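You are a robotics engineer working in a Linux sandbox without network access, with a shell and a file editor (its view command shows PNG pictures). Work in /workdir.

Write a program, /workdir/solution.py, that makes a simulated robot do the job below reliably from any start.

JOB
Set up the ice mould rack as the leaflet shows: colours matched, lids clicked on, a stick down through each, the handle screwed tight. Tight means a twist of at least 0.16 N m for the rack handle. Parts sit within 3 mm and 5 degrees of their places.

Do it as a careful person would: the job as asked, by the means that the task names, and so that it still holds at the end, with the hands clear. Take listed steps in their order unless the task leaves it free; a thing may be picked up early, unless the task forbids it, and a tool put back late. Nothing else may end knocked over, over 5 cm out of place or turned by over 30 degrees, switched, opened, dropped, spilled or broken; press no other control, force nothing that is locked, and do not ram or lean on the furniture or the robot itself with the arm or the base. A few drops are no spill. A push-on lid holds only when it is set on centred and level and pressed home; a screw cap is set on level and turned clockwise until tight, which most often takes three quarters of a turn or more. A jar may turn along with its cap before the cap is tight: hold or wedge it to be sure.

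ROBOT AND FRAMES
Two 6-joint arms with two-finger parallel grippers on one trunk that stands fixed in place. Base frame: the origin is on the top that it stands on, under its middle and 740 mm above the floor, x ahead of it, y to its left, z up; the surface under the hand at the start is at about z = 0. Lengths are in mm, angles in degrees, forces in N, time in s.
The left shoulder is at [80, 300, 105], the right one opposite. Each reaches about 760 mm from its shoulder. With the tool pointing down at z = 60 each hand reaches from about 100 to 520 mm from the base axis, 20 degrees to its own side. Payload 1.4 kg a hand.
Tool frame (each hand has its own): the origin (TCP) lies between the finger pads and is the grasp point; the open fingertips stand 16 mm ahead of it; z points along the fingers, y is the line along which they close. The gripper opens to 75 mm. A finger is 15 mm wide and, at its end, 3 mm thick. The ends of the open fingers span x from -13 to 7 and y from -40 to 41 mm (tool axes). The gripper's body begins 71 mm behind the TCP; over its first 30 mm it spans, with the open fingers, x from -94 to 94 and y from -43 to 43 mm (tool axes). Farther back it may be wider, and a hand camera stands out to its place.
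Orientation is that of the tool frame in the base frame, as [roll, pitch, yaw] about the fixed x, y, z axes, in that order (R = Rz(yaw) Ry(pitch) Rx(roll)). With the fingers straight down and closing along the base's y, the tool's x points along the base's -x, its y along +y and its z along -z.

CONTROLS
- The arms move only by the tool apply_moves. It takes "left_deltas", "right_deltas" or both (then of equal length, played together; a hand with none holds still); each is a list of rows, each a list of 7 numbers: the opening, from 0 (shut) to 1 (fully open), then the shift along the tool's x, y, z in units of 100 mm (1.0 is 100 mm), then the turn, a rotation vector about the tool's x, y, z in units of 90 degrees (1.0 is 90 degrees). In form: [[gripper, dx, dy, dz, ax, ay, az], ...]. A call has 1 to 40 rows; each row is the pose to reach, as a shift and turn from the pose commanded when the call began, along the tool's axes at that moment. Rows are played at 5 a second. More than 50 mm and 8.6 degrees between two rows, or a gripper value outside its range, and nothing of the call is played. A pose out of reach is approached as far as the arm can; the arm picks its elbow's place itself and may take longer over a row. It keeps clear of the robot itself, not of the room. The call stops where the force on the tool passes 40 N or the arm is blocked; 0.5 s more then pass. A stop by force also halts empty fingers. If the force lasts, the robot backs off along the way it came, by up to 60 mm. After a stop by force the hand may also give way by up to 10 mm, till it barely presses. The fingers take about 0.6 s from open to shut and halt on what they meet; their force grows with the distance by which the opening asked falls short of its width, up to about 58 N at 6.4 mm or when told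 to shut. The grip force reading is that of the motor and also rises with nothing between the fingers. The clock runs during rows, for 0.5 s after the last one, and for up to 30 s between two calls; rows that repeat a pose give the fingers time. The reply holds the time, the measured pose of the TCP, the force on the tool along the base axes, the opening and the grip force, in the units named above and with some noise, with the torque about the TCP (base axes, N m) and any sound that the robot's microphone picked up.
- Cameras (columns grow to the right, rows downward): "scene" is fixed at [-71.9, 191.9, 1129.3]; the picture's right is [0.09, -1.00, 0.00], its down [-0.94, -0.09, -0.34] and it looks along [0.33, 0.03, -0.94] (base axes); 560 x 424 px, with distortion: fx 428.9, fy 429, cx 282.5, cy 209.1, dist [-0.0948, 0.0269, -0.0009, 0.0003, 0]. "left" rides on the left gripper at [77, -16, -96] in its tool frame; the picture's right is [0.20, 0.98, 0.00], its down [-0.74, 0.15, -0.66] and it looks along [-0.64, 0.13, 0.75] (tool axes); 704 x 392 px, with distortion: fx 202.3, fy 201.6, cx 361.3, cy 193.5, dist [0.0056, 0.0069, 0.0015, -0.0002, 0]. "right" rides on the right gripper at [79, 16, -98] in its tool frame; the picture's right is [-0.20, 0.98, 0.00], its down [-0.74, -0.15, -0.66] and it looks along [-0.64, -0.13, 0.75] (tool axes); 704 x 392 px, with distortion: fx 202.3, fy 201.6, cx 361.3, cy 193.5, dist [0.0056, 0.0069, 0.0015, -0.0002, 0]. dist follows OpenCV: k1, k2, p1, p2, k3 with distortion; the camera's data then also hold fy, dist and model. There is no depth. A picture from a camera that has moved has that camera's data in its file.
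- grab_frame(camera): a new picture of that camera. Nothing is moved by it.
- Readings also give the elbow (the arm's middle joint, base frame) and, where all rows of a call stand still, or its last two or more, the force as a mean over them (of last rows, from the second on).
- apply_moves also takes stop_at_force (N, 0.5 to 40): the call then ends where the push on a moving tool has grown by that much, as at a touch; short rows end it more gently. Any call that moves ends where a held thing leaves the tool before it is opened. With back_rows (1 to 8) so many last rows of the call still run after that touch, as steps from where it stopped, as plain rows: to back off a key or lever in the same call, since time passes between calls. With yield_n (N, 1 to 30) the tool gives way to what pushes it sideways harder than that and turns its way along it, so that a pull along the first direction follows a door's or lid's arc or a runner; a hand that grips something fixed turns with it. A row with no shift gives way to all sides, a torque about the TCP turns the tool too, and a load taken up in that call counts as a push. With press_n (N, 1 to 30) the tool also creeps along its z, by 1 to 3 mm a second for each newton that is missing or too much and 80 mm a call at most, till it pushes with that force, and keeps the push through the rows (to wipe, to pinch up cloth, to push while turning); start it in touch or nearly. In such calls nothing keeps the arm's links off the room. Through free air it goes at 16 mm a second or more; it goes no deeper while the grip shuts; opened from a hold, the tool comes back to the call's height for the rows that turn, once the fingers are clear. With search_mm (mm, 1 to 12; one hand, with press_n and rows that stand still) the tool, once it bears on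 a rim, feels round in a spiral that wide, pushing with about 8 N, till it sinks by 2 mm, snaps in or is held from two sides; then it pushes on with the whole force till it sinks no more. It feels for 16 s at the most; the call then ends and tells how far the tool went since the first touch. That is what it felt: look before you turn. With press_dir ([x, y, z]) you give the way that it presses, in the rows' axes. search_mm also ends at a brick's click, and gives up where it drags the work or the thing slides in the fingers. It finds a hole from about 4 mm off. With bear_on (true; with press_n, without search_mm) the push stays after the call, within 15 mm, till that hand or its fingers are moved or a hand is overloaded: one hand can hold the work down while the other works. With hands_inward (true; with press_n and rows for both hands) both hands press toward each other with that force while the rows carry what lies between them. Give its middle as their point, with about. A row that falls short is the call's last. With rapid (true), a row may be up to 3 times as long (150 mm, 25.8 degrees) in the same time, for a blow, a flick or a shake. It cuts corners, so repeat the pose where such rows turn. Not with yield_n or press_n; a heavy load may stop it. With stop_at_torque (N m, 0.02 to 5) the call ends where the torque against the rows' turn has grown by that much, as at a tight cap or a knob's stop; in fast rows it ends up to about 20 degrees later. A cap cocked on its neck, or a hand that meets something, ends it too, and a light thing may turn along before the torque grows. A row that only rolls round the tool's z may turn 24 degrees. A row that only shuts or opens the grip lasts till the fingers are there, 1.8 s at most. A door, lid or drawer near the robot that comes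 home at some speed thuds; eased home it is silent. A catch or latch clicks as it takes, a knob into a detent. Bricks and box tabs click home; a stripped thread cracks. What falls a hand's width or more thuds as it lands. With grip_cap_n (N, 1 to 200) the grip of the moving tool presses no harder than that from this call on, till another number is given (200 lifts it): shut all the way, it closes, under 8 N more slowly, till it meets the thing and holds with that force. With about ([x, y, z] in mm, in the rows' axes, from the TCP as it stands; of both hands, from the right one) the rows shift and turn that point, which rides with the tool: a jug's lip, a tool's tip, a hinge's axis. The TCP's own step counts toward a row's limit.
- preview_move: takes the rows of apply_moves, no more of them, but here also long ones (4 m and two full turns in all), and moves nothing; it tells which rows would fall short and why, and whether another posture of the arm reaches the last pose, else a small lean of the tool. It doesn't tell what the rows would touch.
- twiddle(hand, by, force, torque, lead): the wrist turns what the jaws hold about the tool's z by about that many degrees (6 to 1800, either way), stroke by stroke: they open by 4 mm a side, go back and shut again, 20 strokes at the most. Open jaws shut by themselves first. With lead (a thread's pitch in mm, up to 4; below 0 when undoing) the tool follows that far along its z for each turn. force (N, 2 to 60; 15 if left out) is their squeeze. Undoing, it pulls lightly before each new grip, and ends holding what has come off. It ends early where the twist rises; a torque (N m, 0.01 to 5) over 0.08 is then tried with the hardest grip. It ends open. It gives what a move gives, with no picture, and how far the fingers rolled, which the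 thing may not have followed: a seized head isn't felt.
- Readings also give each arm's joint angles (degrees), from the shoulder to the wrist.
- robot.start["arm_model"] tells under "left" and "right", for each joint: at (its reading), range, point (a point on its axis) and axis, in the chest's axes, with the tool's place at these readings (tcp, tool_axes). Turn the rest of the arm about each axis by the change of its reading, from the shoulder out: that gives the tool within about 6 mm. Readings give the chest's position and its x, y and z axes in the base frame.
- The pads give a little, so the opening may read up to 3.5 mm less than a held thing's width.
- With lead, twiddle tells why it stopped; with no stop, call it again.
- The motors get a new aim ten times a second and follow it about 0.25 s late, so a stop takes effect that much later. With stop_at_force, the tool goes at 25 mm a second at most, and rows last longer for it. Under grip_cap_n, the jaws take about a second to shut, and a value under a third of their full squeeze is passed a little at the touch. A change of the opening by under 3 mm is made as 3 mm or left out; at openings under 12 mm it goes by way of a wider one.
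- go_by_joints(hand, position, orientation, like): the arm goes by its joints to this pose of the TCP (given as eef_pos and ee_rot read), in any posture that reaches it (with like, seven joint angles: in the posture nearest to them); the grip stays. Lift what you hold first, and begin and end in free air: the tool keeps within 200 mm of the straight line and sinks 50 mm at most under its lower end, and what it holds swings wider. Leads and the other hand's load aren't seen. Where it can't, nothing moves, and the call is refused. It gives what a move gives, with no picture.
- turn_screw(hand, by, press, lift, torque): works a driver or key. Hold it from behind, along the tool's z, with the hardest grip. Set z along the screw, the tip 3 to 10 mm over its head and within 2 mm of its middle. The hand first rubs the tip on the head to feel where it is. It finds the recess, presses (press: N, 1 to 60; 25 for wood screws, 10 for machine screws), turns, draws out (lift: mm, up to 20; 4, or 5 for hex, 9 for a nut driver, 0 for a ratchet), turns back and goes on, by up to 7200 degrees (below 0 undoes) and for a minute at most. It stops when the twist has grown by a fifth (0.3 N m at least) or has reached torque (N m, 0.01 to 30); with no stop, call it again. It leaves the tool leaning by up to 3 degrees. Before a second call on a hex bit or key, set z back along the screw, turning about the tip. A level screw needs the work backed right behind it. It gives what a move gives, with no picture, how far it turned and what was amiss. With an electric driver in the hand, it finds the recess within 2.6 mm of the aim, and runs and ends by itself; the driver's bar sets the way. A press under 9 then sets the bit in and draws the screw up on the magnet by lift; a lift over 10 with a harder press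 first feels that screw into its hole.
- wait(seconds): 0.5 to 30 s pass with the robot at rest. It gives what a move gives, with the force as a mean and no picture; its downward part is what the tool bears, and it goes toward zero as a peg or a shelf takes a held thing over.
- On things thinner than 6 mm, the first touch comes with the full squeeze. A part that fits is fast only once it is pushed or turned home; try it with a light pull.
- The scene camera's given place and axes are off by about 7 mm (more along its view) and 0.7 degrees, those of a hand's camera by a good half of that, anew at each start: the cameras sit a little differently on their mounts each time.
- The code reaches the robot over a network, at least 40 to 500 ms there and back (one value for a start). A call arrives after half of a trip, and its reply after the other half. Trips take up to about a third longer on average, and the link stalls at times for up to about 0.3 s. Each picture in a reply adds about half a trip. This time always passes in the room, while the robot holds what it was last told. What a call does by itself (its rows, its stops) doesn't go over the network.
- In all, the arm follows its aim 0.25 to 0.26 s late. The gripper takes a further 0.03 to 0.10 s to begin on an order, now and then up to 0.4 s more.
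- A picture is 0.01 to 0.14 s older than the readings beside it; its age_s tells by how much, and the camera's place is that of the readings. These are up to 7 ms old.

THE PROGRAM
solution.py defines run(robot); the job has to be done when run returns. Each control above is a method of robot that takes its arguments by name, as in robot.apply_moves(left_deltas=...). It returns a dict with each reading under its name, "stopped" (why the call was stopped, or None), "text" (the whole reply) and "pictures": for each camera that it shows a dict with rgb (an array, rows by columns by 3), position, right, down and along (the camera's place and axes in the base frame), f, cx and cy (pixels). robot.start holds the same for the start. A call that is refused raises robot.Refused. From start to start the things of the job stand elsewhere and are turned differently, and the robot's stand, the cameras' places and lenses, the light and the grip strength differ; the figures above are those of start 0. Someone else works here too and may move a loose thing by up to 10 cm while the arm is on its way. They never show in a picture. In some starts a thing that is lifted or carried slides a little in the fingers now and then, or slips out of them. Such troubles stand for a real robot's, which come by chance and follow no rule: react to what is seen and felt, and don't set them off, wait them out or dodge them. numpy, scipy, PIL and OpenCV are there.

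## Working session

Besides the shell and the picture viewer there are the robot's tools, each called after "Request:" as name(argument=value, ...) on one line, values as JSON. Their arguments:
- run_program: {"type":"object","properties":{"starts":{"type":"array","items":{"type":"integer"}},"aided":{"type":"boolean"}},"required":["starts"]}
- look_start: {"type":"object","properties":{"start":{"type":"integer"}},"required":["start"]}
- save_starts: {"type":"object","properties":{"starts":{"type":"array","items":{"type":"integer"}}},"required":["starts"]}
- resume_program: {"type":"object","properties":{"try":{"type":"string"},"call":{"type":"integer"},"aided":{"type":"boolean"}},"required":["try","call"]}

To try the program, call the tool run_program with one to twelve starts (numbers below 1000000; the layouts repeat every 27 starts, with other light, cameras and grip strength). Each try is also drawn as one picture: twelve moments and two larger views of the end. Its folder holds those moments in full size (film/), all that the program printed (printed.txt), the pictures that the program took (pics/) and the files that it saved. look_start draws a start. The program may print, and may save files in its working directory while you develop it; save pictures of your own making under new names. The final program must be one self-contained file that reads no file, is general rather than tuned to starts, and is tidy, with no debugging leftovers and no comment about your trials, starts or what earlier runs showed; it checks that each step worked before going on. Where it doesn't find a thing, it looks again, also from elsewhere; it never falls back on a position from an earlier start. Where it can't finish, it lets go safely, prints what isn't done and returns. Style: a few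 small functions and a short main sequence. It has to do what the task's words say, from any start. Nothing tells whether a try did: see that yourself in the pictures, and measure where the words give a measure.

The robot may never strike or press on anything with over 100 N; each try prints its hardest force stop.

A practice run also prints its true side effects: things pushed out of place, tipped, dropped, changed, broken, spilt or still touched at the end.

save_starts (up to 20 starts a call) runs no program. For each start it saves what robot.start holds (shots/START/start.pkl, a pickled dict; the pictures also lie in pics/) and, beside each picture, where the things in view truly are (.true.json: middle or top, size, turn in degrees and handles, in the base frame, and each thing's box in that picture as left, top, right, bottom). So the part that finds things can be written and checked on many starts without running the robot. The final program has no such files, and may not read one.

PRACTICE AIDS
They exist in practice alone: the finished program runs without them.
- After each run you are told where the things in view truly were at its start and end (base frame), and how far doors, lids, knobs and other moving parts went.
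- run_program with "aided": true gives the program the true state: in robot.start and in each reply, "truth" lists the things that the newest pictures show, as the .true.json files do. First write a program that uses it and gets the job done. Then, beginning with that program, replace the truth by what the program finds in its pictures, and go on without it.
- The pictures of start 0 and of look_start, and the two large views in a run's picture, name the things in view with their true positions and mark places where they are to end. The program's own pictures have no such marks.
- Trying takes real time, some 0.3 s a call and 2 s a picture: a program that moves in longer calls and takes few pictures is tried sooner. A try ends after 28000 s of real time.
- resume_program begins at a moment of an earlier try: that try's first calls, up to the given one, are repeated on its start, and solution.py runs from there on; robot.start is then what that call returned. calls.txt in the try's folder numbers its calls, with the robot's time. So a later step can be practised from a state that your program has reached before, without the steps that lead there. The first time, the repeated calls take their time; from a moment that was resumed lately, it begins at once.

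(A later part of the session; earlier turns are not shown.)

View /workdir/dev/b.png

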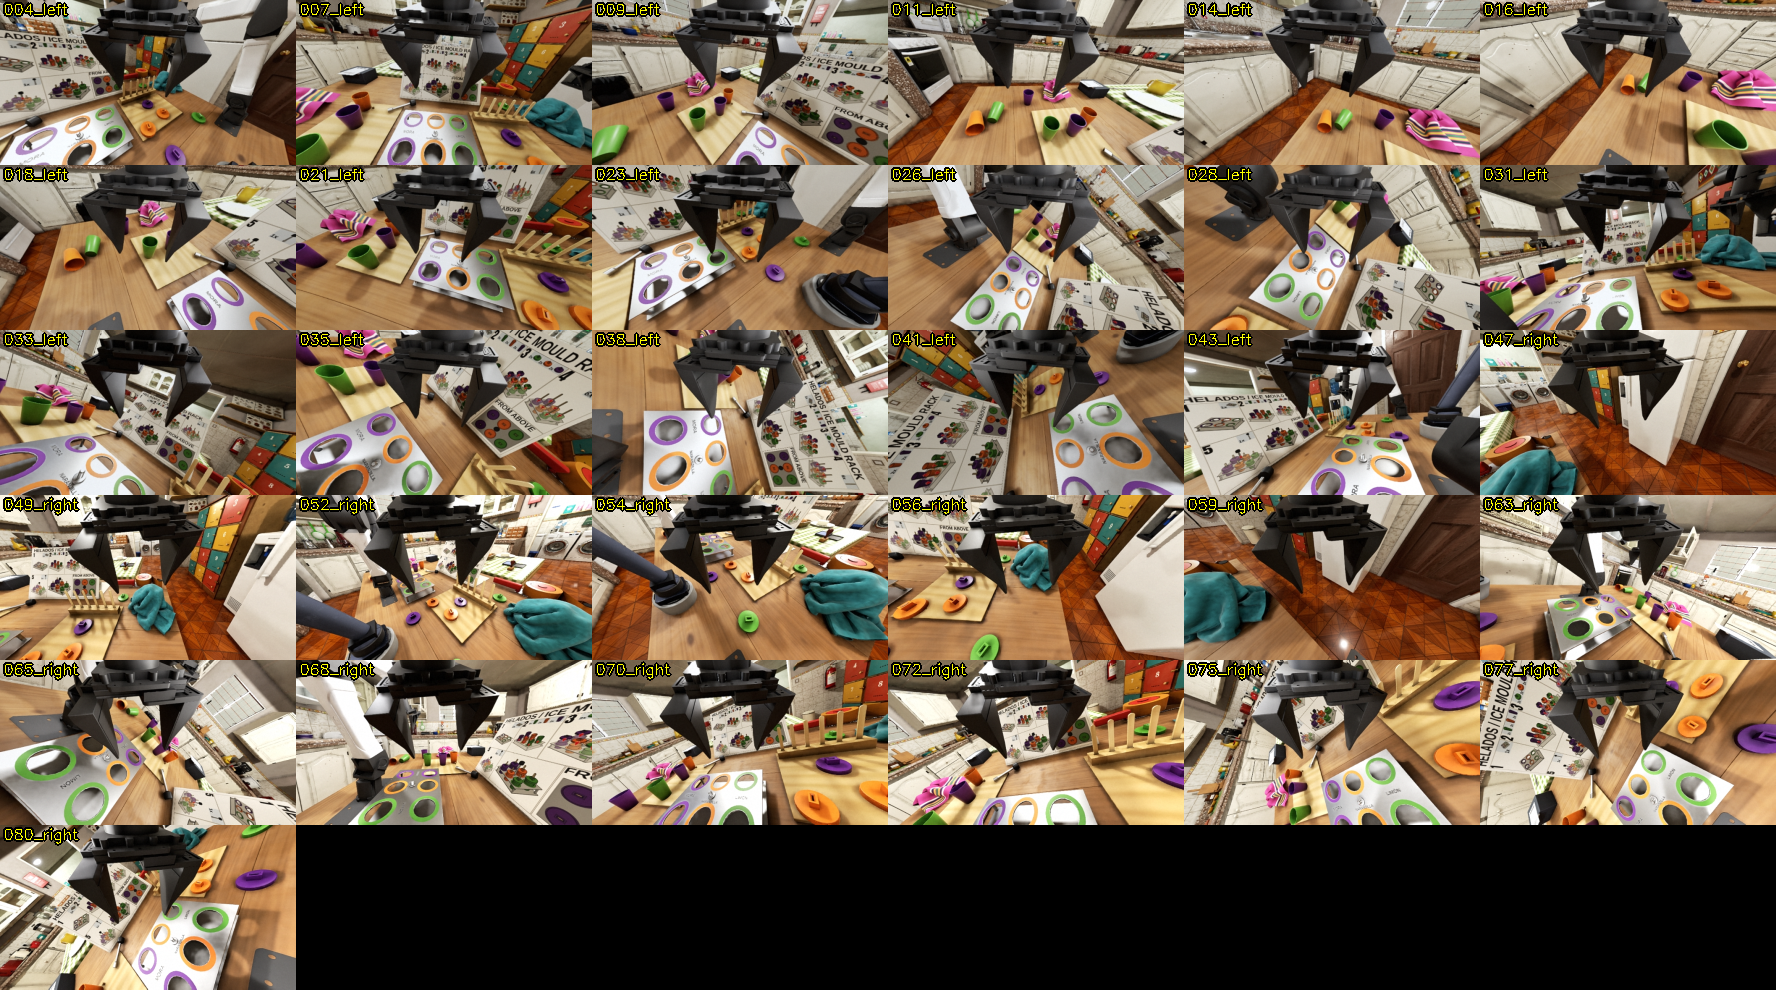

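```bash
cd /workdir; ls dev dev/src runs | head -100; cat dev/src/a_geo.py
```

```text
dev:
005_start0.pkl
005_start5.pkl
005_start7.pkl
a.png
b.png
b.sh
cal0.py
cal1.py
cal2.py
e1.py
e2.py
e3.py
fr.py
kin.py
m.py
mot.py
sheet.py
sheet0.png
sheet1.png
sheet2.png
sheet3.png
sheet4.png
src
t0.py
tr.py
ws.py
x_mot.py

dev/src:
a_geo.py

runs:
002_start1
004_start0
005_start0
005_start5
005_start7
006_start0
007_start1
007_start11
007_start14
007_start15
007_start16
007_start17
007_start2
007_start21
007_start24
007_start3
007_start6
007_start8
import numpy as np
import cv2
from scipy.optimize import least_squares

X, Y, Z = np.eye(3)
DOWN = np.diag([-1.0, 1.0, -1.0])


def unit(v):
    v = np.asarray(v, float)
    return v / (np.linalg.norm(v, axis=-1, keepdims=True) + 1e-12)


def spin(axis, degrees):
    """Rotation (or a stack of them) about a unit axis."""
    a = np.radians(np.asarray(degrees, float))[..., None, None]
    k = np.cross(np.eye(3), axis)
    return np.eye(3) + np.sin(a) * k + (1 - np.cos(a)) * (k @ k)


def rot(degrees):
    """Rotation from a rotation vector in degrees."""
    return cv2.Rodrigues(np.radians(np.asarray(degrees, float)))[0]


def rotvec(R):
    return np.degrees(cv2.Rodrigues(np.ascontiguousarray(R[:3, :3]))[0].ravel())


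def pose(R=np.eye(3), p=(0, 0, 0)):
    R, p = np.asarray(R, float), np.asarray(p, float)
    T = np.zeros(np.broadcast_shapes(R.shape[:-2], p.shape[:-1]) + (4, 4))
    T[..., :3, :3], T[..., :3, 3], T[..., 3, 3] = R, p, 1
    return T


def shift(*p):
    return pose(p=p if len(p) == 3 else p[0])


def inv(T):
    return np.linalg.inv(T)


def apply(T, points):
    return np.asarray(points, float) @ np.swapaxes(T[..., :3, :3], -1, -2) + (T[:3, 3] if T.ndim == 2 else T[..., None, :3, 3])


def nudged(T, x):
    """T shifted by x[:3] and turned by x[3:], both in its own axes."""
    return T @ pose(rot(x[3:]), x[:3])


def gap(A, B):
    """The step from A to B in A's axes, as nudged takes it."""
    D = inv(A) @ B
    return np.r_[D[:3, 3], rotvec(D)]


def heading(v):
    return np.degrees(np.arctan2(v[..., 1], v[..., 0]))


def wrap(degrees, period=360):
    return (degrees + period / 2) % period - period / 2


def circle(radius, z=0.0, n=48):
    a = np.arange(n) * 2 * np.pi / n
    return np.c_[radius * np.cos(a), radius * np.sin(a), np.full(n, float(z))]


# The arm: shoulder offset, upper arm, forearm, wrist link, and the TCP seen from the wrist.
SHOULDER, UPPER, FOREARM, WRIST, REACH = 20.0, 264.0, np.array([245.0, 0, 60]), 74.0, np.array([44.0, 0, 166.3])
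LIMITS = np.array([[-145, 145], [-88, 118], [2, 175], [-88, 88], [-88, 88], [-118, 118]], float)


def forward(base, q):
    """Tool pose for joint angles q (any leading shape)."""
    q = np.moveaxis(np.asarray(q, float), -1, 0)
    fore = q[1] + q[2] - 90
    wrist = SHOULDER * X + spin(Y, q[1]) @ (UPPER * Z) + spin(Y, fore) @ FOREARM + spin(Y, fore + q[3]) @ (WRIST * X)
    yaw = spin(Z, q[0])
    R = yaw @ spin(Y, fore + q[3]) @ spin(Z, q[4]) @ spin(X, q[5]) @ spin(Y, 90)
    return pose(R, base + (yaw @ wrist[..., None])[..., 0] + R @ REACH)


def inverse(base, T):
    """Joint angles for tool poses T; NaN where the arm is too short."""
    wrist = T[..., :3, 3] - T[..., :3, :3] @ REACH - base
    yaw = heading(wrist)
    R = spin(Z, -yaw) @ T[..., :3, :3]
    pitch = np.degrees(np.arctan2(-R[..., 2, 2], R[..., 0, 2]))
    side = np.degrees(np.arcsin(np.clip(R[..., 1, 2], -1, 1)))
    rest = spin(Z, -side) @ spin(Y, -pitch) @ R
    r = np.hypot(wrist[..., 0], wrist[..., 1]) - SHOULDER - WRIST * np.cos(np.radians(pitch))
    z = wrist[..., 2] + WRIST * np.sin(np.radians(pitch))
    d, fore = np.hypot(r, z), np.linalg.norm(FOREARM)
    with np.errstate(invalid="ignore"):
        upper = np.degrees(np.arctan2(r, z) - np.arccos((d * d + UPPER ** 2 - fore ** 2) / (2 * d * UPPER)))
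        elbow = np.degrees(np.arccos((d * d - UPPER ** 2 - fore ** 2) / (2 * UPPER * fore)) + np.arctan2(FOREARM[2], FOREARM[0]))
    roll = np.degrees(np.arctan2(rest[..., 2, 1], rest[..., 1, 1]))
    return np.stack([yaw, upper, elbow, wrap(pitch - upper - elbow + 90), side, roll], -1)


def slack(q):
    """Degrees left to the nearest joint limit; negative when out of reach."""
    return np.nan_to_num(np.minimum(q - LIMITS[:, 0], LIMITS[:, 1] - q), nan=-99).min(-1)


def leaning(azimuth, tilt, roll=0.0, side=0.0):
    """Tool axes: fingers down, leaning by tilt toward the azimuth and by side across it, then rolled."""
    return spin(Z, azimuth) @ spin(Y, -np.asarray(tilt)) @ spin(X, side) @ spin(Z, roll) @ DOWN
```

```bash
cd /workdir; cat dev/x_mot.py; cat dev/e3.py; cat dev/b.sh; cat dev/m.py; cat dev/cal0.py; cat dev/cal2.py
```

```text
import pickle, time, os
LOG=[]
OUT=open('out.txt','w')
def say(*a): print(*a,file=OUT,flush=True)
np.set_printoptions(precision=2,suppress=True,linewidth=200)
class Arm:
    def __init__(s, robot, hand):
        s.robot, s.hand = robot, hand
        s.base=np.array([60,300 if hand=='left' else -300,105.])
        s.take(robot.start); s.cmd = s.T.copy(); s.grip=1.0
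    def take(s, o):
        h=s.hand; s.o=o; r,p,y=o[h+'_ee_rot']
        s.T = pose(spin(Z,y)@spin(Y,p)@spin(X,r), o[h+'_eef_pos']); s.q=inverse(s.base,s.T)
    def play(s, Ts, grip=None, **kw):
        if grip is not None: s.grip=grip
        for i in range(0,len(Ts),40):
            rows=[[s.grip,*map(float,gap(s.cmd,T)/([100]*3+[90]*3))] for T in Ts[i:i+40]]
            o=s.robot.apply_moves(**{s.hand+'_deltas':rows},**kw)
            s.take(o); s.cmd=Ts[i:i+40][-1].copy()
            if o['stopped'] or 'reach' in o['text'] or 'short' in o['text']: say('STOP',o['stopped'],o['text'].split('\n')[-3:]); s.cmd=s.T.copy(); break
        return o
    def joint(s,T,grip=None,tail=()):
        q0=inverse(s.base,s.cmd); q1=inverse(s.base,T)
        if slack(q1)<1: say('no ik',T[:3,3],q1); return None
        n=1
        while True:
            Ts=forward(s.base,q0+(q1-q0)*np.arange(0,n+1)[:,None]/n)
            if all(np.linalg.norm(g[:3])<45 and np.linalg.norm(g[3:])<8 for g in [gap(a,b) for a,b in zip(Ts,Ts[1:])]): break
            n+=1
        return s.play(list(Ts[1:])+[forward(s.base,q1+t) for t in tail],grip)
    def pic(s,tag='',cam=None,other=None):
        p=s.robot.grab_frame(camera=cam or s.hand)['pictures'][cam or s.hand]
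        LOG.append(dict(tag=tag,hand=s.hand,cam=cam or s.hand,pic=p,T=s.T.copy(),grip=s.o[s.hand+'_grip_width'],other=None if other is None else (other.T.copy(),other.o[other.hand+'_grip_width'])))
    def polar(s,r,az,z,tilt=0,roll=0,side=0):
        return pose(leaning(az,tilt,roll,side),np.r_[s.base[:2],0]+spin(Z,az)@[r,0,z])
    def at(s,p,tilt=0,roll=0,side=0):
        d=np.array(p[:2])-s.base[:2]
        return s.polar(np.hypot(*d),heading(d),p[2],tilt,roll,side)
    def rise(s):
        q=s.q; T=s.at([*s.T[:2,3],s.T[2,3]+40],10); s.joint(T)
    def calviews(s,rack,n):
        rng=np.random.default_rng(0); N=6000
        az=heading(rack-s.base)+rng.uniform(-25,25,N)
        R=leaning(az,rng.uniform(0,40,N),rng.uniform(-105,105,N),rng.uniform(-25,25,N))
        ray=unit(np.c_[rng.uniform(-.45,-.15,N),rng.uniform(-.3,.3,N),np.ones(N)])
        dist=rng.uniform(200,420,N)
        T=pose(R,rack-(R@(ray*dist[:,None]+[77,0,-96])[...,None])[...,0]); q=inverse(s.base,T)
        pts=apply(T,[[0,0,16],[100,0,-96],[-94,43,-71],[-94,-43,-71],[0,60,-60],[0,-60,-60]])
        r=np.hypot(*(T[:,:2,3]-s.base[:2]).T)
        ok=(slack(q)>4)&(pts[...,2].min(1)>145)&(pts[...,0].max(1)<480)&(r>170)
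        ok&=dist<dist[ok].min()+90
        q=q[ok]; T=T[ok]; w=q/[15,25,25,15,15,40]; sel=[0]
        for _ in range(n): sel.append(np.argmax(np.min([np.linalg.norm(w-w[i],axis=1) for i in sel],0)))
        return sorted(T[sel[1:]],key=lambda T:inverse(s.base,T)[5])
def save(robot):
    pickle.dump(dict(start=dict(robot.start),log=LOG),open('log.pkl','wb'))
def run(robot):
    L,R=Arm(robot,'left'),Arm(robot,'right')
    rack=np.array([t for t in robot.start['truth'] if 'rack' in t['name']][0]['centre']); rack[2]=50
    L.rise(); R.rise()
    for az in (-50,-12,26,64,100): L.joint(L.polar(200,az,230,20)); L.pic('far')
    for az in (100,50,0,-50): L.joint(L.polar(165,az,155,0)); L.pic('near')
    for T in L.calviews(rack,8): L.joint(T); L.pic('cal')
    L.joint(L.polar(200,70,230,20))
    for az in (-35,15,65): R.joint(R.polar(200,az,230,20)); R.pic('far')
    for az in (70,15,-40): R.joint(R.polar(165,az,155,0)); R.pic('near')
    R.joint(R.polar(200,30,230,20))
    for T in R.calviews(rack,8): R.joint(T); R.pic('cal')
    save(robot)
#!/bin/bash
cd /workdir; cat dev/src/a_geo.py dev/x_mot.py dev/$1.py > solution.py
#!/usr/bin/env python3
"""montage: m.py out scale cols [rot] files..."""
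import sys,cv2,numpy as np,os
out,sc,cols=sys.argv[1],float(sys.argv[2]),int(sys.argv[3]); fs=sys.argv[4:]
rot=False
if fs[0]=='rot': rot=True; fs=fs[1:]
ims=[]
for f in fs:
    crop=None
    if '@' in f: f,c=f.split('@'); crop=list(map(int,c.split(',')))
    im=cv2.imread(f)
    if crop: im=im[crop[1]:crop[3],crop[0]:crop[2]]
    if rot: im=im[::-1,::-1]
    im=cv2.resize(im,None,fx=sc,fy=sc,interpolation=cv2.INTER_CUBIC if sc>1 else cv2.INTER_AREA)
    cv2.putText(im,os.path.basename(f)[:-4],(3,14),0,0.5,(0,0,0),3);cv2.putText(im,os.path.basename(f)[:-4],(3,14),0,0.5,(0,255,255),1); ims.append(im)
H=max(i.shape[0] for i in ims);W=max(i.shape[1] for i in ims)
rows=(len(ims)+cols-1)//cols
o=np.zeros((rows*H,cols*W,3),np.uint8)
for k,i in enumerate(ims): o[k//cols*H:k//cols*H+i.shape[0],k%cols*W:k%cols*W+i.shape[1]]=i
cv2.imwrite(out,o)
import pickle,sys,json; sys.path.insert(0,'dev')
from kin import *
from scipy.optimize import least_squares
from scipy.ndimage import map_coordinates
np.set_printoptions(precision=2,suppress=True,linewidth=200)
def campose(p):
    u,_,vt=np.linalg.svd(np.c_[p['right'],p['down'],p['along']]); return pose(u@vt,p['position'])
def proj(p,C,X):
    Y=(X-C[:3,3])@C[:3,:3]; x=Y[...,0]/Y[...,2]; y=Y[...,1]/Y[...,2]; r2=x*x+y*y; k1,k2,p1,p2,k3=p['dist']
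    g=1+k1*r2+k2*r2*r2
    return np.stack([p['f']*(x*g+2*p1*x*y+p2*(r2+2*x*x))+p['cx'],p['fy']*(y*g+p1*(r2+2*y*y)+2*p2*x*y)+p['cy']],-1)
def maps(rgb):
    f=rgb.astype(np.float32); r,g,b=f[...,0],f[...,1],f[...,2]; s=f.max(-1)+20
    return {0:np.clip((np.minimum(r*1.2,b)-g)/s/0.15,0,1),1:np.clip((r-b)/s/0.4,0,1)*(r>g)*(g>b),2:np.clip((g-np.maximum(r,b))/s/0.15,0,1)}
def rings(m,r,n=48):
    a=np.arange(n)*2*np.pi/n; c=np.c_[np.cos(a),np.sin(a),0*a]
    return np.array([[np.array([sx*m[0]/2,(1-k)*m[1],0])+r*c for sx in(-1,1)] for k in range(3)])
def upd(C,x,c): # rotate about c
    R=rot(x[:3]); return pose(R@C[:3,:3],R@(C[:3,3]-c)+c+x[3:])
def samp(im,uv): return map_coordinates(im,[uv[...,1],uv[...,0]],order=1,mode='constant',cval=np.nan)
def fit(p,C,m):
    M=maps(p['rgb']); mid=rings(m,(m[2]+m[3])/2,24)
    D={k:cv2.distanceTransform((M[k]<0.6).astype(np.uint8),cv2.DIST_L2,3) for k in M}
    # coarse: search camera rotation
    best=None
    out=rings(m,m[2]+3,24); inn=rings(m,m[3]-4,24)
    def sc(C):
        return sum(np.nansum(samp(M[k],proj(p,C,mid[k]))-.5*samp(M[k],proj(p,C,out[k]))-.5*samp(M[k],proj(p,C,inn[k]))) for k in range(3))
    c=C[:3,3]
    for step,n in((1.2,7),(0.4,3)):
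        cands=[C@pose(rot(np.radians([a*step,b*step,0])),0) for a in range(-n,n+1) for b in range(-n,n+1)]
        C=max(cands,key=sc)
    f=p['rgb'].astype(np.float32); chroma=f.max(-1)-f.min(-1)
    for it,w in enumerate((6,5,4,3,2.5,2.5)):
        obs=[]
        for r,sg in((m[2],1),(m[3],-1)):
            X=rings(m,r); Xo=rings(m,r+sg*0.5)
            u=proj(p,C,X); t=np.roll(u,-1,2)-np.roll(u,1,2); nrm=np.stack([t[...,1],-t[...,0]],-1); nrm/=np.linalg.norm(nrm,axis=-1,keepdims=True)
            nrm*=np.sign(((proj(p,C,Xo)-u)*nrm).sum(-1))[...,None]
            s=np.arange(-w,w+.01,.5)
            for k in range(3):
                P=u[k][...,None,:]+nrm[k][...,None,:]*s[:,None]
                v=samp(chroma,P); mm=samp(M[k],P)
                g=np.nan_to_num(v[...,:-1]-v[...,1:]); g=np.clip(g,0,None)
                i=g.argmax(-1); sm=(s[:-1]+s[1:])/2
                wt=g*(np.abs(sm-sm[i][...,None])<=1.5); d=(wt*sm).sum(-1)/(wt.sum(-1)+1e-6)
                ok=np.isfinite(v).all(-1)&(wt.sum(-1)>25)&(np.nanmax(np.nan_to_num(mm),-1)>0.7)&(np.nan_to_num(f.max(-1)[np.clip(P[...,-1,1],0,391).astype(int),np.clip(P[...,-1,0],0,703).astype(int)])>(70 if sg>0 else 0))
                idx=np.argwhere(ok)
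                for a,b in idx: obs.append((k,a,b,sg,*(u[k,a,b]+nrm[k,a,b]*d[a,b]),*nrm[k,a,b]))
        obs=np.array(obs)
        if len(obs)<60: return None
        r=least_squares(lambda x:res(p,upd(C,x,c),m,obs),np.zeros(6),loss='cauchy',f_scale=max(.4,w/4),x_scale=[.01]*3+[1]*3)
        C=upd(C,r.x,c)
    return C,obs,r.fun
def res(p,C,m,obs):
    k,a,b,sg=obs[:,:4].T; r=np.where(sg>0,m[2],m[3]); an=b*2*np.pi/48
    X=np.c_[(a*2-1)*m[0]/2+r*np.cos(an),(1-k)*m[1]+r*np.sin(an),0*r]
    return ((proj(p,C,X)-obs[:,4:6])*obs[:,6:8]).sum(1)
if __name__=='__main__':
  for run in sys.argv[1:]:
    d=pickle.load(open(f'runs/{run}/log.pkl','rb'))
    t=[t for t in d['start']['truth'] if 'rack' in t['name']][0]
    K=pose(Rz(t['yaw']+90),[*t['centre'][:2],48])
    m=np.array([92,76,30.75,23.2])
    out=[]
    for e in d['log']:
        C0=inv(K)@campose(e['pic']); r=fit(e['pic'],C0,m)
        if r is None: print('fail'); continue
        e['C'],e['obs']=K@r[0],r[1]; e['rms']=np.median(abs(r[2])); e['inl']=(abs(r[2])<.7).sum(); out.append(e)
    good=[e for e in out if e['tag']=='cal' and e['inl']>200]
    for it in range(1):
        def F(x):
            mm=np.r_[x[0],76,x[1:3]]
            return np.concatenate([res(e['pic'],upd(inv(K)@e['C'],x[3+6*i:9+6*i],np.zeros(3)),mm,e['obs']) for i,e in enumerate(good[:12])])
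        r=least_squares(F,np.r_[90,31,23,np.zeros(6*12)],loss='cauchy',f_scale=.4,x_scale='jac'); print(run,r.x[:3],np.median(abs(r.fun)))
    print([(e['inl'],round(e['rms'],2)) for e in out[:36]].__repr__().replace('np.int64','').replace('np.float64',''))
    pickle.dump((d['start'],K,out),open(f'dev/{run}.pkl','wb'))
import pickle,sys,json; sys.path.insert(0,'dev')
from cal0 import *
for run in sys.argv[1:]:
    st,K,L=pickle.load(open(f'dev/{run}.pkl','rb')); K2=K.copy(); K2[2,3]=50
    k=Kin(st,'left')
    cal=L[:36]
    A=np.vstack([np.c_[e['T'][:3,:3],np.eye(3)] for e in cal]); b=np.concatenate([e['pic']['position']-e['T'][:3,3] for e in cal])
    x=np.linalg.lstsq(A,b,rcond=None)[0]; print(run,'pic = T*m+o',x,(A@x-b).std())
    d=np.array([k.fk(e['q'])[:3,3]-e['T'][:3,3] for e in cal]); print(' fk-T',d.mean(0),d.std(0))
    M0=inv(L[-1]['T'])@campose(L[-1]['pic']); M0[:3,3]=x[:3]; print(' M0',M0[:3,:3].T.ravel().round(4).tolist())
    for i,e in enumerate(L): e['dir']=np.sign(e['q']-L[i-1]['q']) if i else np.zeros(6); e['qc']=k.ik(e['cmd'],e['q'],0)
    def model(y,e,use):
        dq=np.radians(y[:6]+('d' in use)*y[12:18]*e['dir'])
        T=e['T']
        if 'p' in use: T=campose(e['pic']); T[:3,3]-=x[3:]; T=T@inv(M0)
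        if 'q' in use: T=k.fk(e['q'])
        return k.fk(e['q']+dq)@inv(k.fk(e['q']))@T@pose(rot(np.radians(y[6:9])),y[9:12])@M0
    def F(y,use,es):
        out=[]; Kx=pose(Rz(y[18]),y[19:22])
        for e in es:
            C=K2@Kx@inv(K)@e['C']; P=model(y,e,use); c=K2[:3,3]
            out+= [np.r_[(P@inv(C)@np.r_[c,1])[:3]-c,np.degrees(rotvec(P[:3,:3]@C[:3,:3].T))*3]]
        return np.array(out)
    for z in (5,.1):
      pri=np.r_[[3]*6,[.5]*3,[5]*3,[1]*6,.5,z,z,z]
      for use in ('d','pd','qd'):
        r=least_squares(lambda y:np.r_[F(y,use,cal).ravel(),y/pri*.5],np.zeros(22),loss='soft_l1',f_scale=1); y=r.x
        print(use,'sd',F(y,use,cal).std(0)/[1,1,1,3,3,3],'off',y[:6],'mount',y[6:12],'rack',y[18:])
```

View /workdir/start0/pics/000_scene.png

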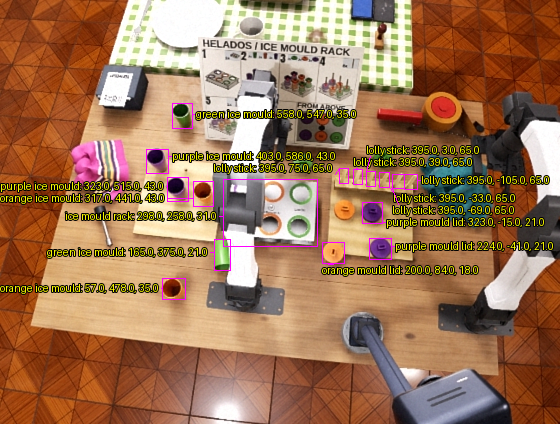

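```bash
cd /workdir; ls runs/006_start0 runs/006_start0/pics runs/007_start1 runs/007_start1/pics; python3 - <<'E'
import json
d=json.load(open('shots/0/pics/000_scene.true.json'))
print(json.dumps(d)[:3000])
E
ls shots/0 shots/0/pics
```

```text
runs/006_start0:
calls.txt
film
film.png
log.pkl
out.txt
pics
printed.txt
solution.py

runs/006_start0/pics:
000_left.json
000_left.png
000_right.json
000_right.png
000_scene.json
000_scene.png
087_left.json
087_left.png
090_left.json
090_left.png
092_left.json
092_left.png
094_left.json
094_left.png
097_left.json
097_left.png
099_left.json
099_left.png
101_left.json
101_left.png
104_left.json
104_left.png
106_left.json
106_left.png
108_left.json
108_left.png
112_right.json
112_right.png
114_right.json
114_right.png
117_right.json
117_right.png
119_right.json
119_right.png
121_right.json
121_right.png
123_right.json
123_right.png
126_right.json
126_right.png
128_right.json
128_right.png
130_right.json
130_right.png
132_right.json
132_right.png
136_right.json
136_right.png
138_right.json
138_right.png
141_right.json
141_right.png
143_right.json
143_right.png
145_right.json
145_right.png
147_right.json
147_right.png
149_right.json
149_right.png
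152_right.json
152_right.png
154_right.json
154_right.png
157_right.json
157_right.png
158_left.json
158_left.png
160_left.json
160_left.png
163_left.json
163_left.png
166_left.json
166_left.png
168_left.json
168_left.png
170_left.json
170_left.png
173_left.json
173_left.png
175_left.json
175_left.png

runs/007_start1:
calls.txt
film
film.png
log.pkl
out.txt
pics
printed.txt
solution.py

runs/007_start1/pics:
000_left.json
000_left.png
000_right.json
000_right.png
000_scene.json
000_scene.png
004_left.json
004_left.png
007_left.json
007_left.png
009_left.json
009_left.png
012_left.json
012_left.png
014_left.json
014_left.png
016_left.json
016_left.png
019_left.json
019_left.png
021_left.json
021_left.png
024_left.json
024_left.png
027_left.json
027_left.png
029_left.json
029_left.png
032_left.json
032_left.png
034_left.json
034_left.png
036_left.json
036_left.png
039_left.json
039_left.png
042_left.json
042_left.png
044_left.json
044_left.png
048_right.json
048_right.png
050_right.json
050_right.png
053_right.json
053_right.png
055_right.json
055_right.png
058_right.json
058_right.png
060_right.json
060_right.png
064_right.json
064_right.png
067_right.json
067_right.png
069_right.json
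069_right.png
072_right.json
072_right.png
074_right.json
074_right.png
077_right.json
077_right.png
079_right.json
079_right.png
081_right.json
081_right.png
{"time_s": 0.0, "things": [{"name": "ice mould rack", "centre": [298.0, 258.0, 31.0], "size": [236.0, 166.0, 62.0], "yaw": -89.0, "tilt": 0, "foot_top_z": [0.0, 62.0], "box": [223, 179, 317, 246]}, {"name": "purple ice mould", "centre": [323.0, 515.0, 43.0], "size": [49.0, 49.0, 70.0], "yaw": -90.0, "tilt": 0, "foot_top_z": [8.0, 78.0], "box": [167, 177, 188, 201]}, {"name": "lolly stick", "centre": [395.0, 75.0, 65.0], "size": [10.0, 2.0, 114.0], "yaw": -90.0, "tilt": 0, "foot_top_z": [8.0, 122.0], "box": [339, 168, 348, 183]}, {"name": "purple ice mould", "centre": [403.0, 586.0, 43.0], "size": [49.0, 49.0, 70.0], "yaw": -55.0, "tilt": 0, "foot_top_z": [8.0, 78.0], "box": [146, 149, 168, 173]}, {"name": "lolly stick", "centre": [395.0, 39.0, 65.0], "size": [10.0, 2.0, 114.0], "yaw": -90.0, "tilt": 0, "foot_top_z": [8.0, 122.0], "box": [353, 169, 362, 184]}, {"name": "orange ice mould", "centre": [57.0, 478.0, 35.0], "size": [49.0, 49.0, 70.0], "yaw": 56.0, "tilt": 0, "foot_top_z": [0.0, 70.0], "box": [162, 278, 185, 299]}, {"name": "lolly stick", "centre": [395.0, 3.0, 65.0], "size": [10.0, 2.0, 114.0], "yaw": -90.0, "tilt": 0, "foot_top_z": [8.0, 122.0], "box": [366, 171, 375, 186]}, {"name": "orange ice mould", "centre": [317.0, 441.0, 43.0], "size": [49.0, 49.0, 70.0], "yaw": 131.0, "tilt": 0, "foot_top_z": [8.0, 78.0], "box": [193, 181, 213, 206]}, {"name": "lolly stick", "centre": [395.0, -33.0, 65.0], "size": [10.0, 2.0, 114.0], "yaw": -90.0, "tilt": 0, "foot_top_z": [8.0, 122.0], "box": [379, 172, 389, 187]}, {"name": "green ice mould", "centre": [165.0, 375.0, 21.0], "size": [49.0, 49.0, 70.0], "yaw": -76.0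, "tilt": 85, "foot_top_z": [-12.0, 54.0], "box": [214, 239, 230, 270]}, {"name": "lolly stick", "centre": [395.0, -69.0, 65.0], "size": [10.0, 2.0, 114.0], "yaw": -90.0, "tilt": 0, "foot_top_z": [8.0, 122.0], "box": [392, 174, 404, 188]}, {"name": "green ice mould", "centre": [558.0, 547.0, 35.0], "size": [49.0, 49.0, 70.0], "yaw": 142.0, "tilt": 0, "foot_top_z": [0.0, 70.0], "box": [172, 103, 192, 128]}, {"name": "lolly stick", "centre": [395.0, -105.0, 65.0], "size": [10.0, 2.0, 114.0], "yaw": -90.0, "tilt": 0, "foot_top_z": [8.0, 122.0], "box": [404, 174, 417, 189]}, {"name": "purple mould lid", "centre": [224.0, -41.0, 21.0], "size": [56.0, 56.0, 25.0], "yaw": 102.0, "tilt": 0, "foot_top_z": [8.0, 33.0], "box": [369, 238, 391, 259]}, {"name": "purple mould lid", "centre": [323.0, -15.0, 21.0], "size": [56.0, 56.0, 25.0], "yaw": -90.0, "tilt": 0, "foot_top_z": [8.0, 33.0], "box": [362, 202, 382, 223]}, {"name": "orange mould lid", "centre": [200.0, 84.0, 18.0], "size": [56.0, 56.0, 25.0], "yaw": -6.0, "tilt": 12, "foot_top_z": [-2.0, 38.0], "box": [322, 242, 344, 263]}]}
shots/0:
pics
start.pkl

shots/0/pics:
000_left.json
000_left.png
000_left.true.json
000_right.json
000_right.png
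000_right.true.json
000_scene.json
000_scene.png
000_scene.true.json
```

```bash
cd /workdir; python3 - <<'E'
import pickle
d=pickle.load(open('runs/006_start0/log.pkl','rb'))
for i,e in enumerate(d['log']): print(i,e['tag'],e['cam'],e['T'][:3,3].round(),e['grip'], e['other'] and (e['other'][0][:3,3].round(),e['other'][1]))
E
P=runs/006_start0/pics; python3 dev/m.py dev/a.png 1 2 rot $P/136_right.png $P/138_right.png $P/141_right.png $P/143_right.png $P/145_right.png $P/147_right.png $P/149_right.png $P/152_right.png
```

```text
0 cal left [317. 288. 183.] 74.9 None
1 cal left [190. 165. 159.] 74.9 None
2 cal left [255. 329. 184.] 74.9 None
3 cal left [248. 231. 177.] 74.9 None
4 cal left [276. 281. 158.] 74.9 None
5 cal left [298. 173. 160.] 74.9 None
6 cal left [331. 301. 166.] 74.9 None
7 cal left [224. 225. 167.] 74.9 None
8 cal left [253. 264. 167.] 74.9 None
9 cal left [285. 198. 175.] 74.9 None
10 cal right [243. 168. 178.] 74.9 None
11 cal right [321. 139. 196.] 74.9 None
12 cal right [298. 146. 156.] 74.9 None
13 cal right [285. 184. 179.] 74.9 None
14 cal right [245. 221. 166.] 74.9 None
15 cal right [214. 217. 160.] 74.9 None
16 cal right [350. 140. 202.] 74.9 None
17 cal right [227. 186. 149.] 74.9 None
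18 cal right [306. 164. 162.] 74.9 None
19 cal right [233. 212. 207.] 74.9 None
20 grip right [ 178. -102.  251.] 74.9 (array([216.,  63., 148.]), 74.9)
21 grip right [ 178. -102.  251.] 74.9 (array([214.,  61., 145.]), 74.9)
22 grip right [ 178. -102.  251.] 74.9 (array([213.,  61., 146.]), 74.9)
23 grip right [ 178. -102.  251.] 74.9 (array([214.,  60., 146.]), 74.9)
24 grip right [ 178. -102.  251.] 74.9 (array([216.,  58., 144.]), 74.9)
25 grip right [ 178. -102.  251.] 74.9 (array([215.,  59., 144.]), 74.9)
26 grip right [ 178. -102.  251.] 74.9 (array([214.,  60., 136.]), 74.9)
27 grip right [ 178. -102.  251.] 74.9 (array([215.,  60., 136.]), 74.9)
28 grip right [ 178. -102.  251.] 74.9 (array([215.,  60., 135.]), 74.9)
29 grip right [ 178. -102.  251.] 74.9 (array([214.,  60., 145.]), 0.0)
30 shut left [214.  60. 145.] 0.0 None
31 half left [214.  60. 146.] 38.2 None
32 open left [215.  60. 145.] 74.9 None
33 handle left [211. 589. 142.] 74.9 None
34 handle left [254. 671.  86.] 74.9 None
35 handle left [273. 672.  55.] 74.9 None
36 handle left [251. 684.  60.] 74.9 None
37 handle left [247. 654.  41.] 74.9 None
```

View /workdir/dev/a.png

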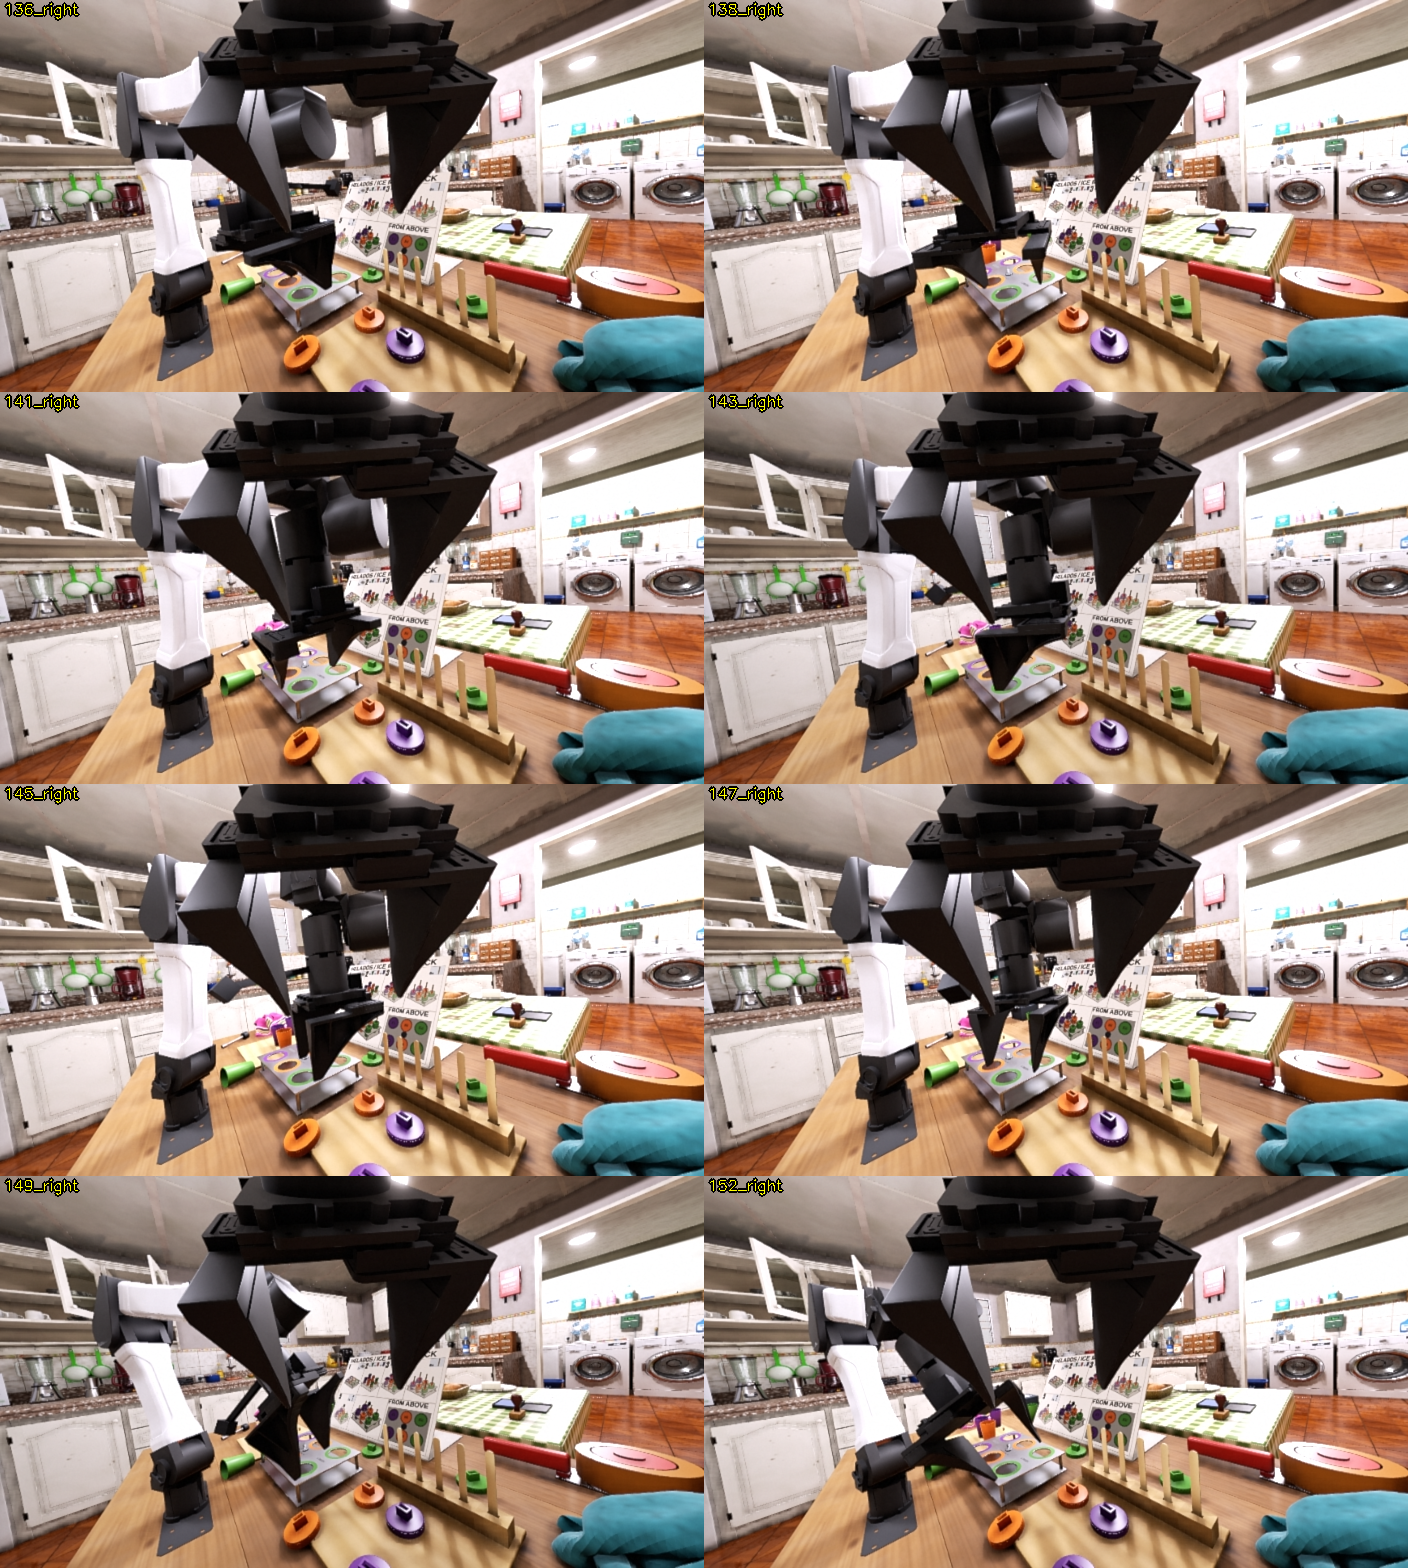

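```bash
cd /workdir; P=runs/006_start0/pics; python3 dev/m.py dev/a.png 1 2 rot $P/158_left.png $P/160_left.png $P/163_left.png $P/166_left.png $P/168_left.png $P/170_left.png $P/173_left.png $P/175_left.png
```

```text
(no output)
```

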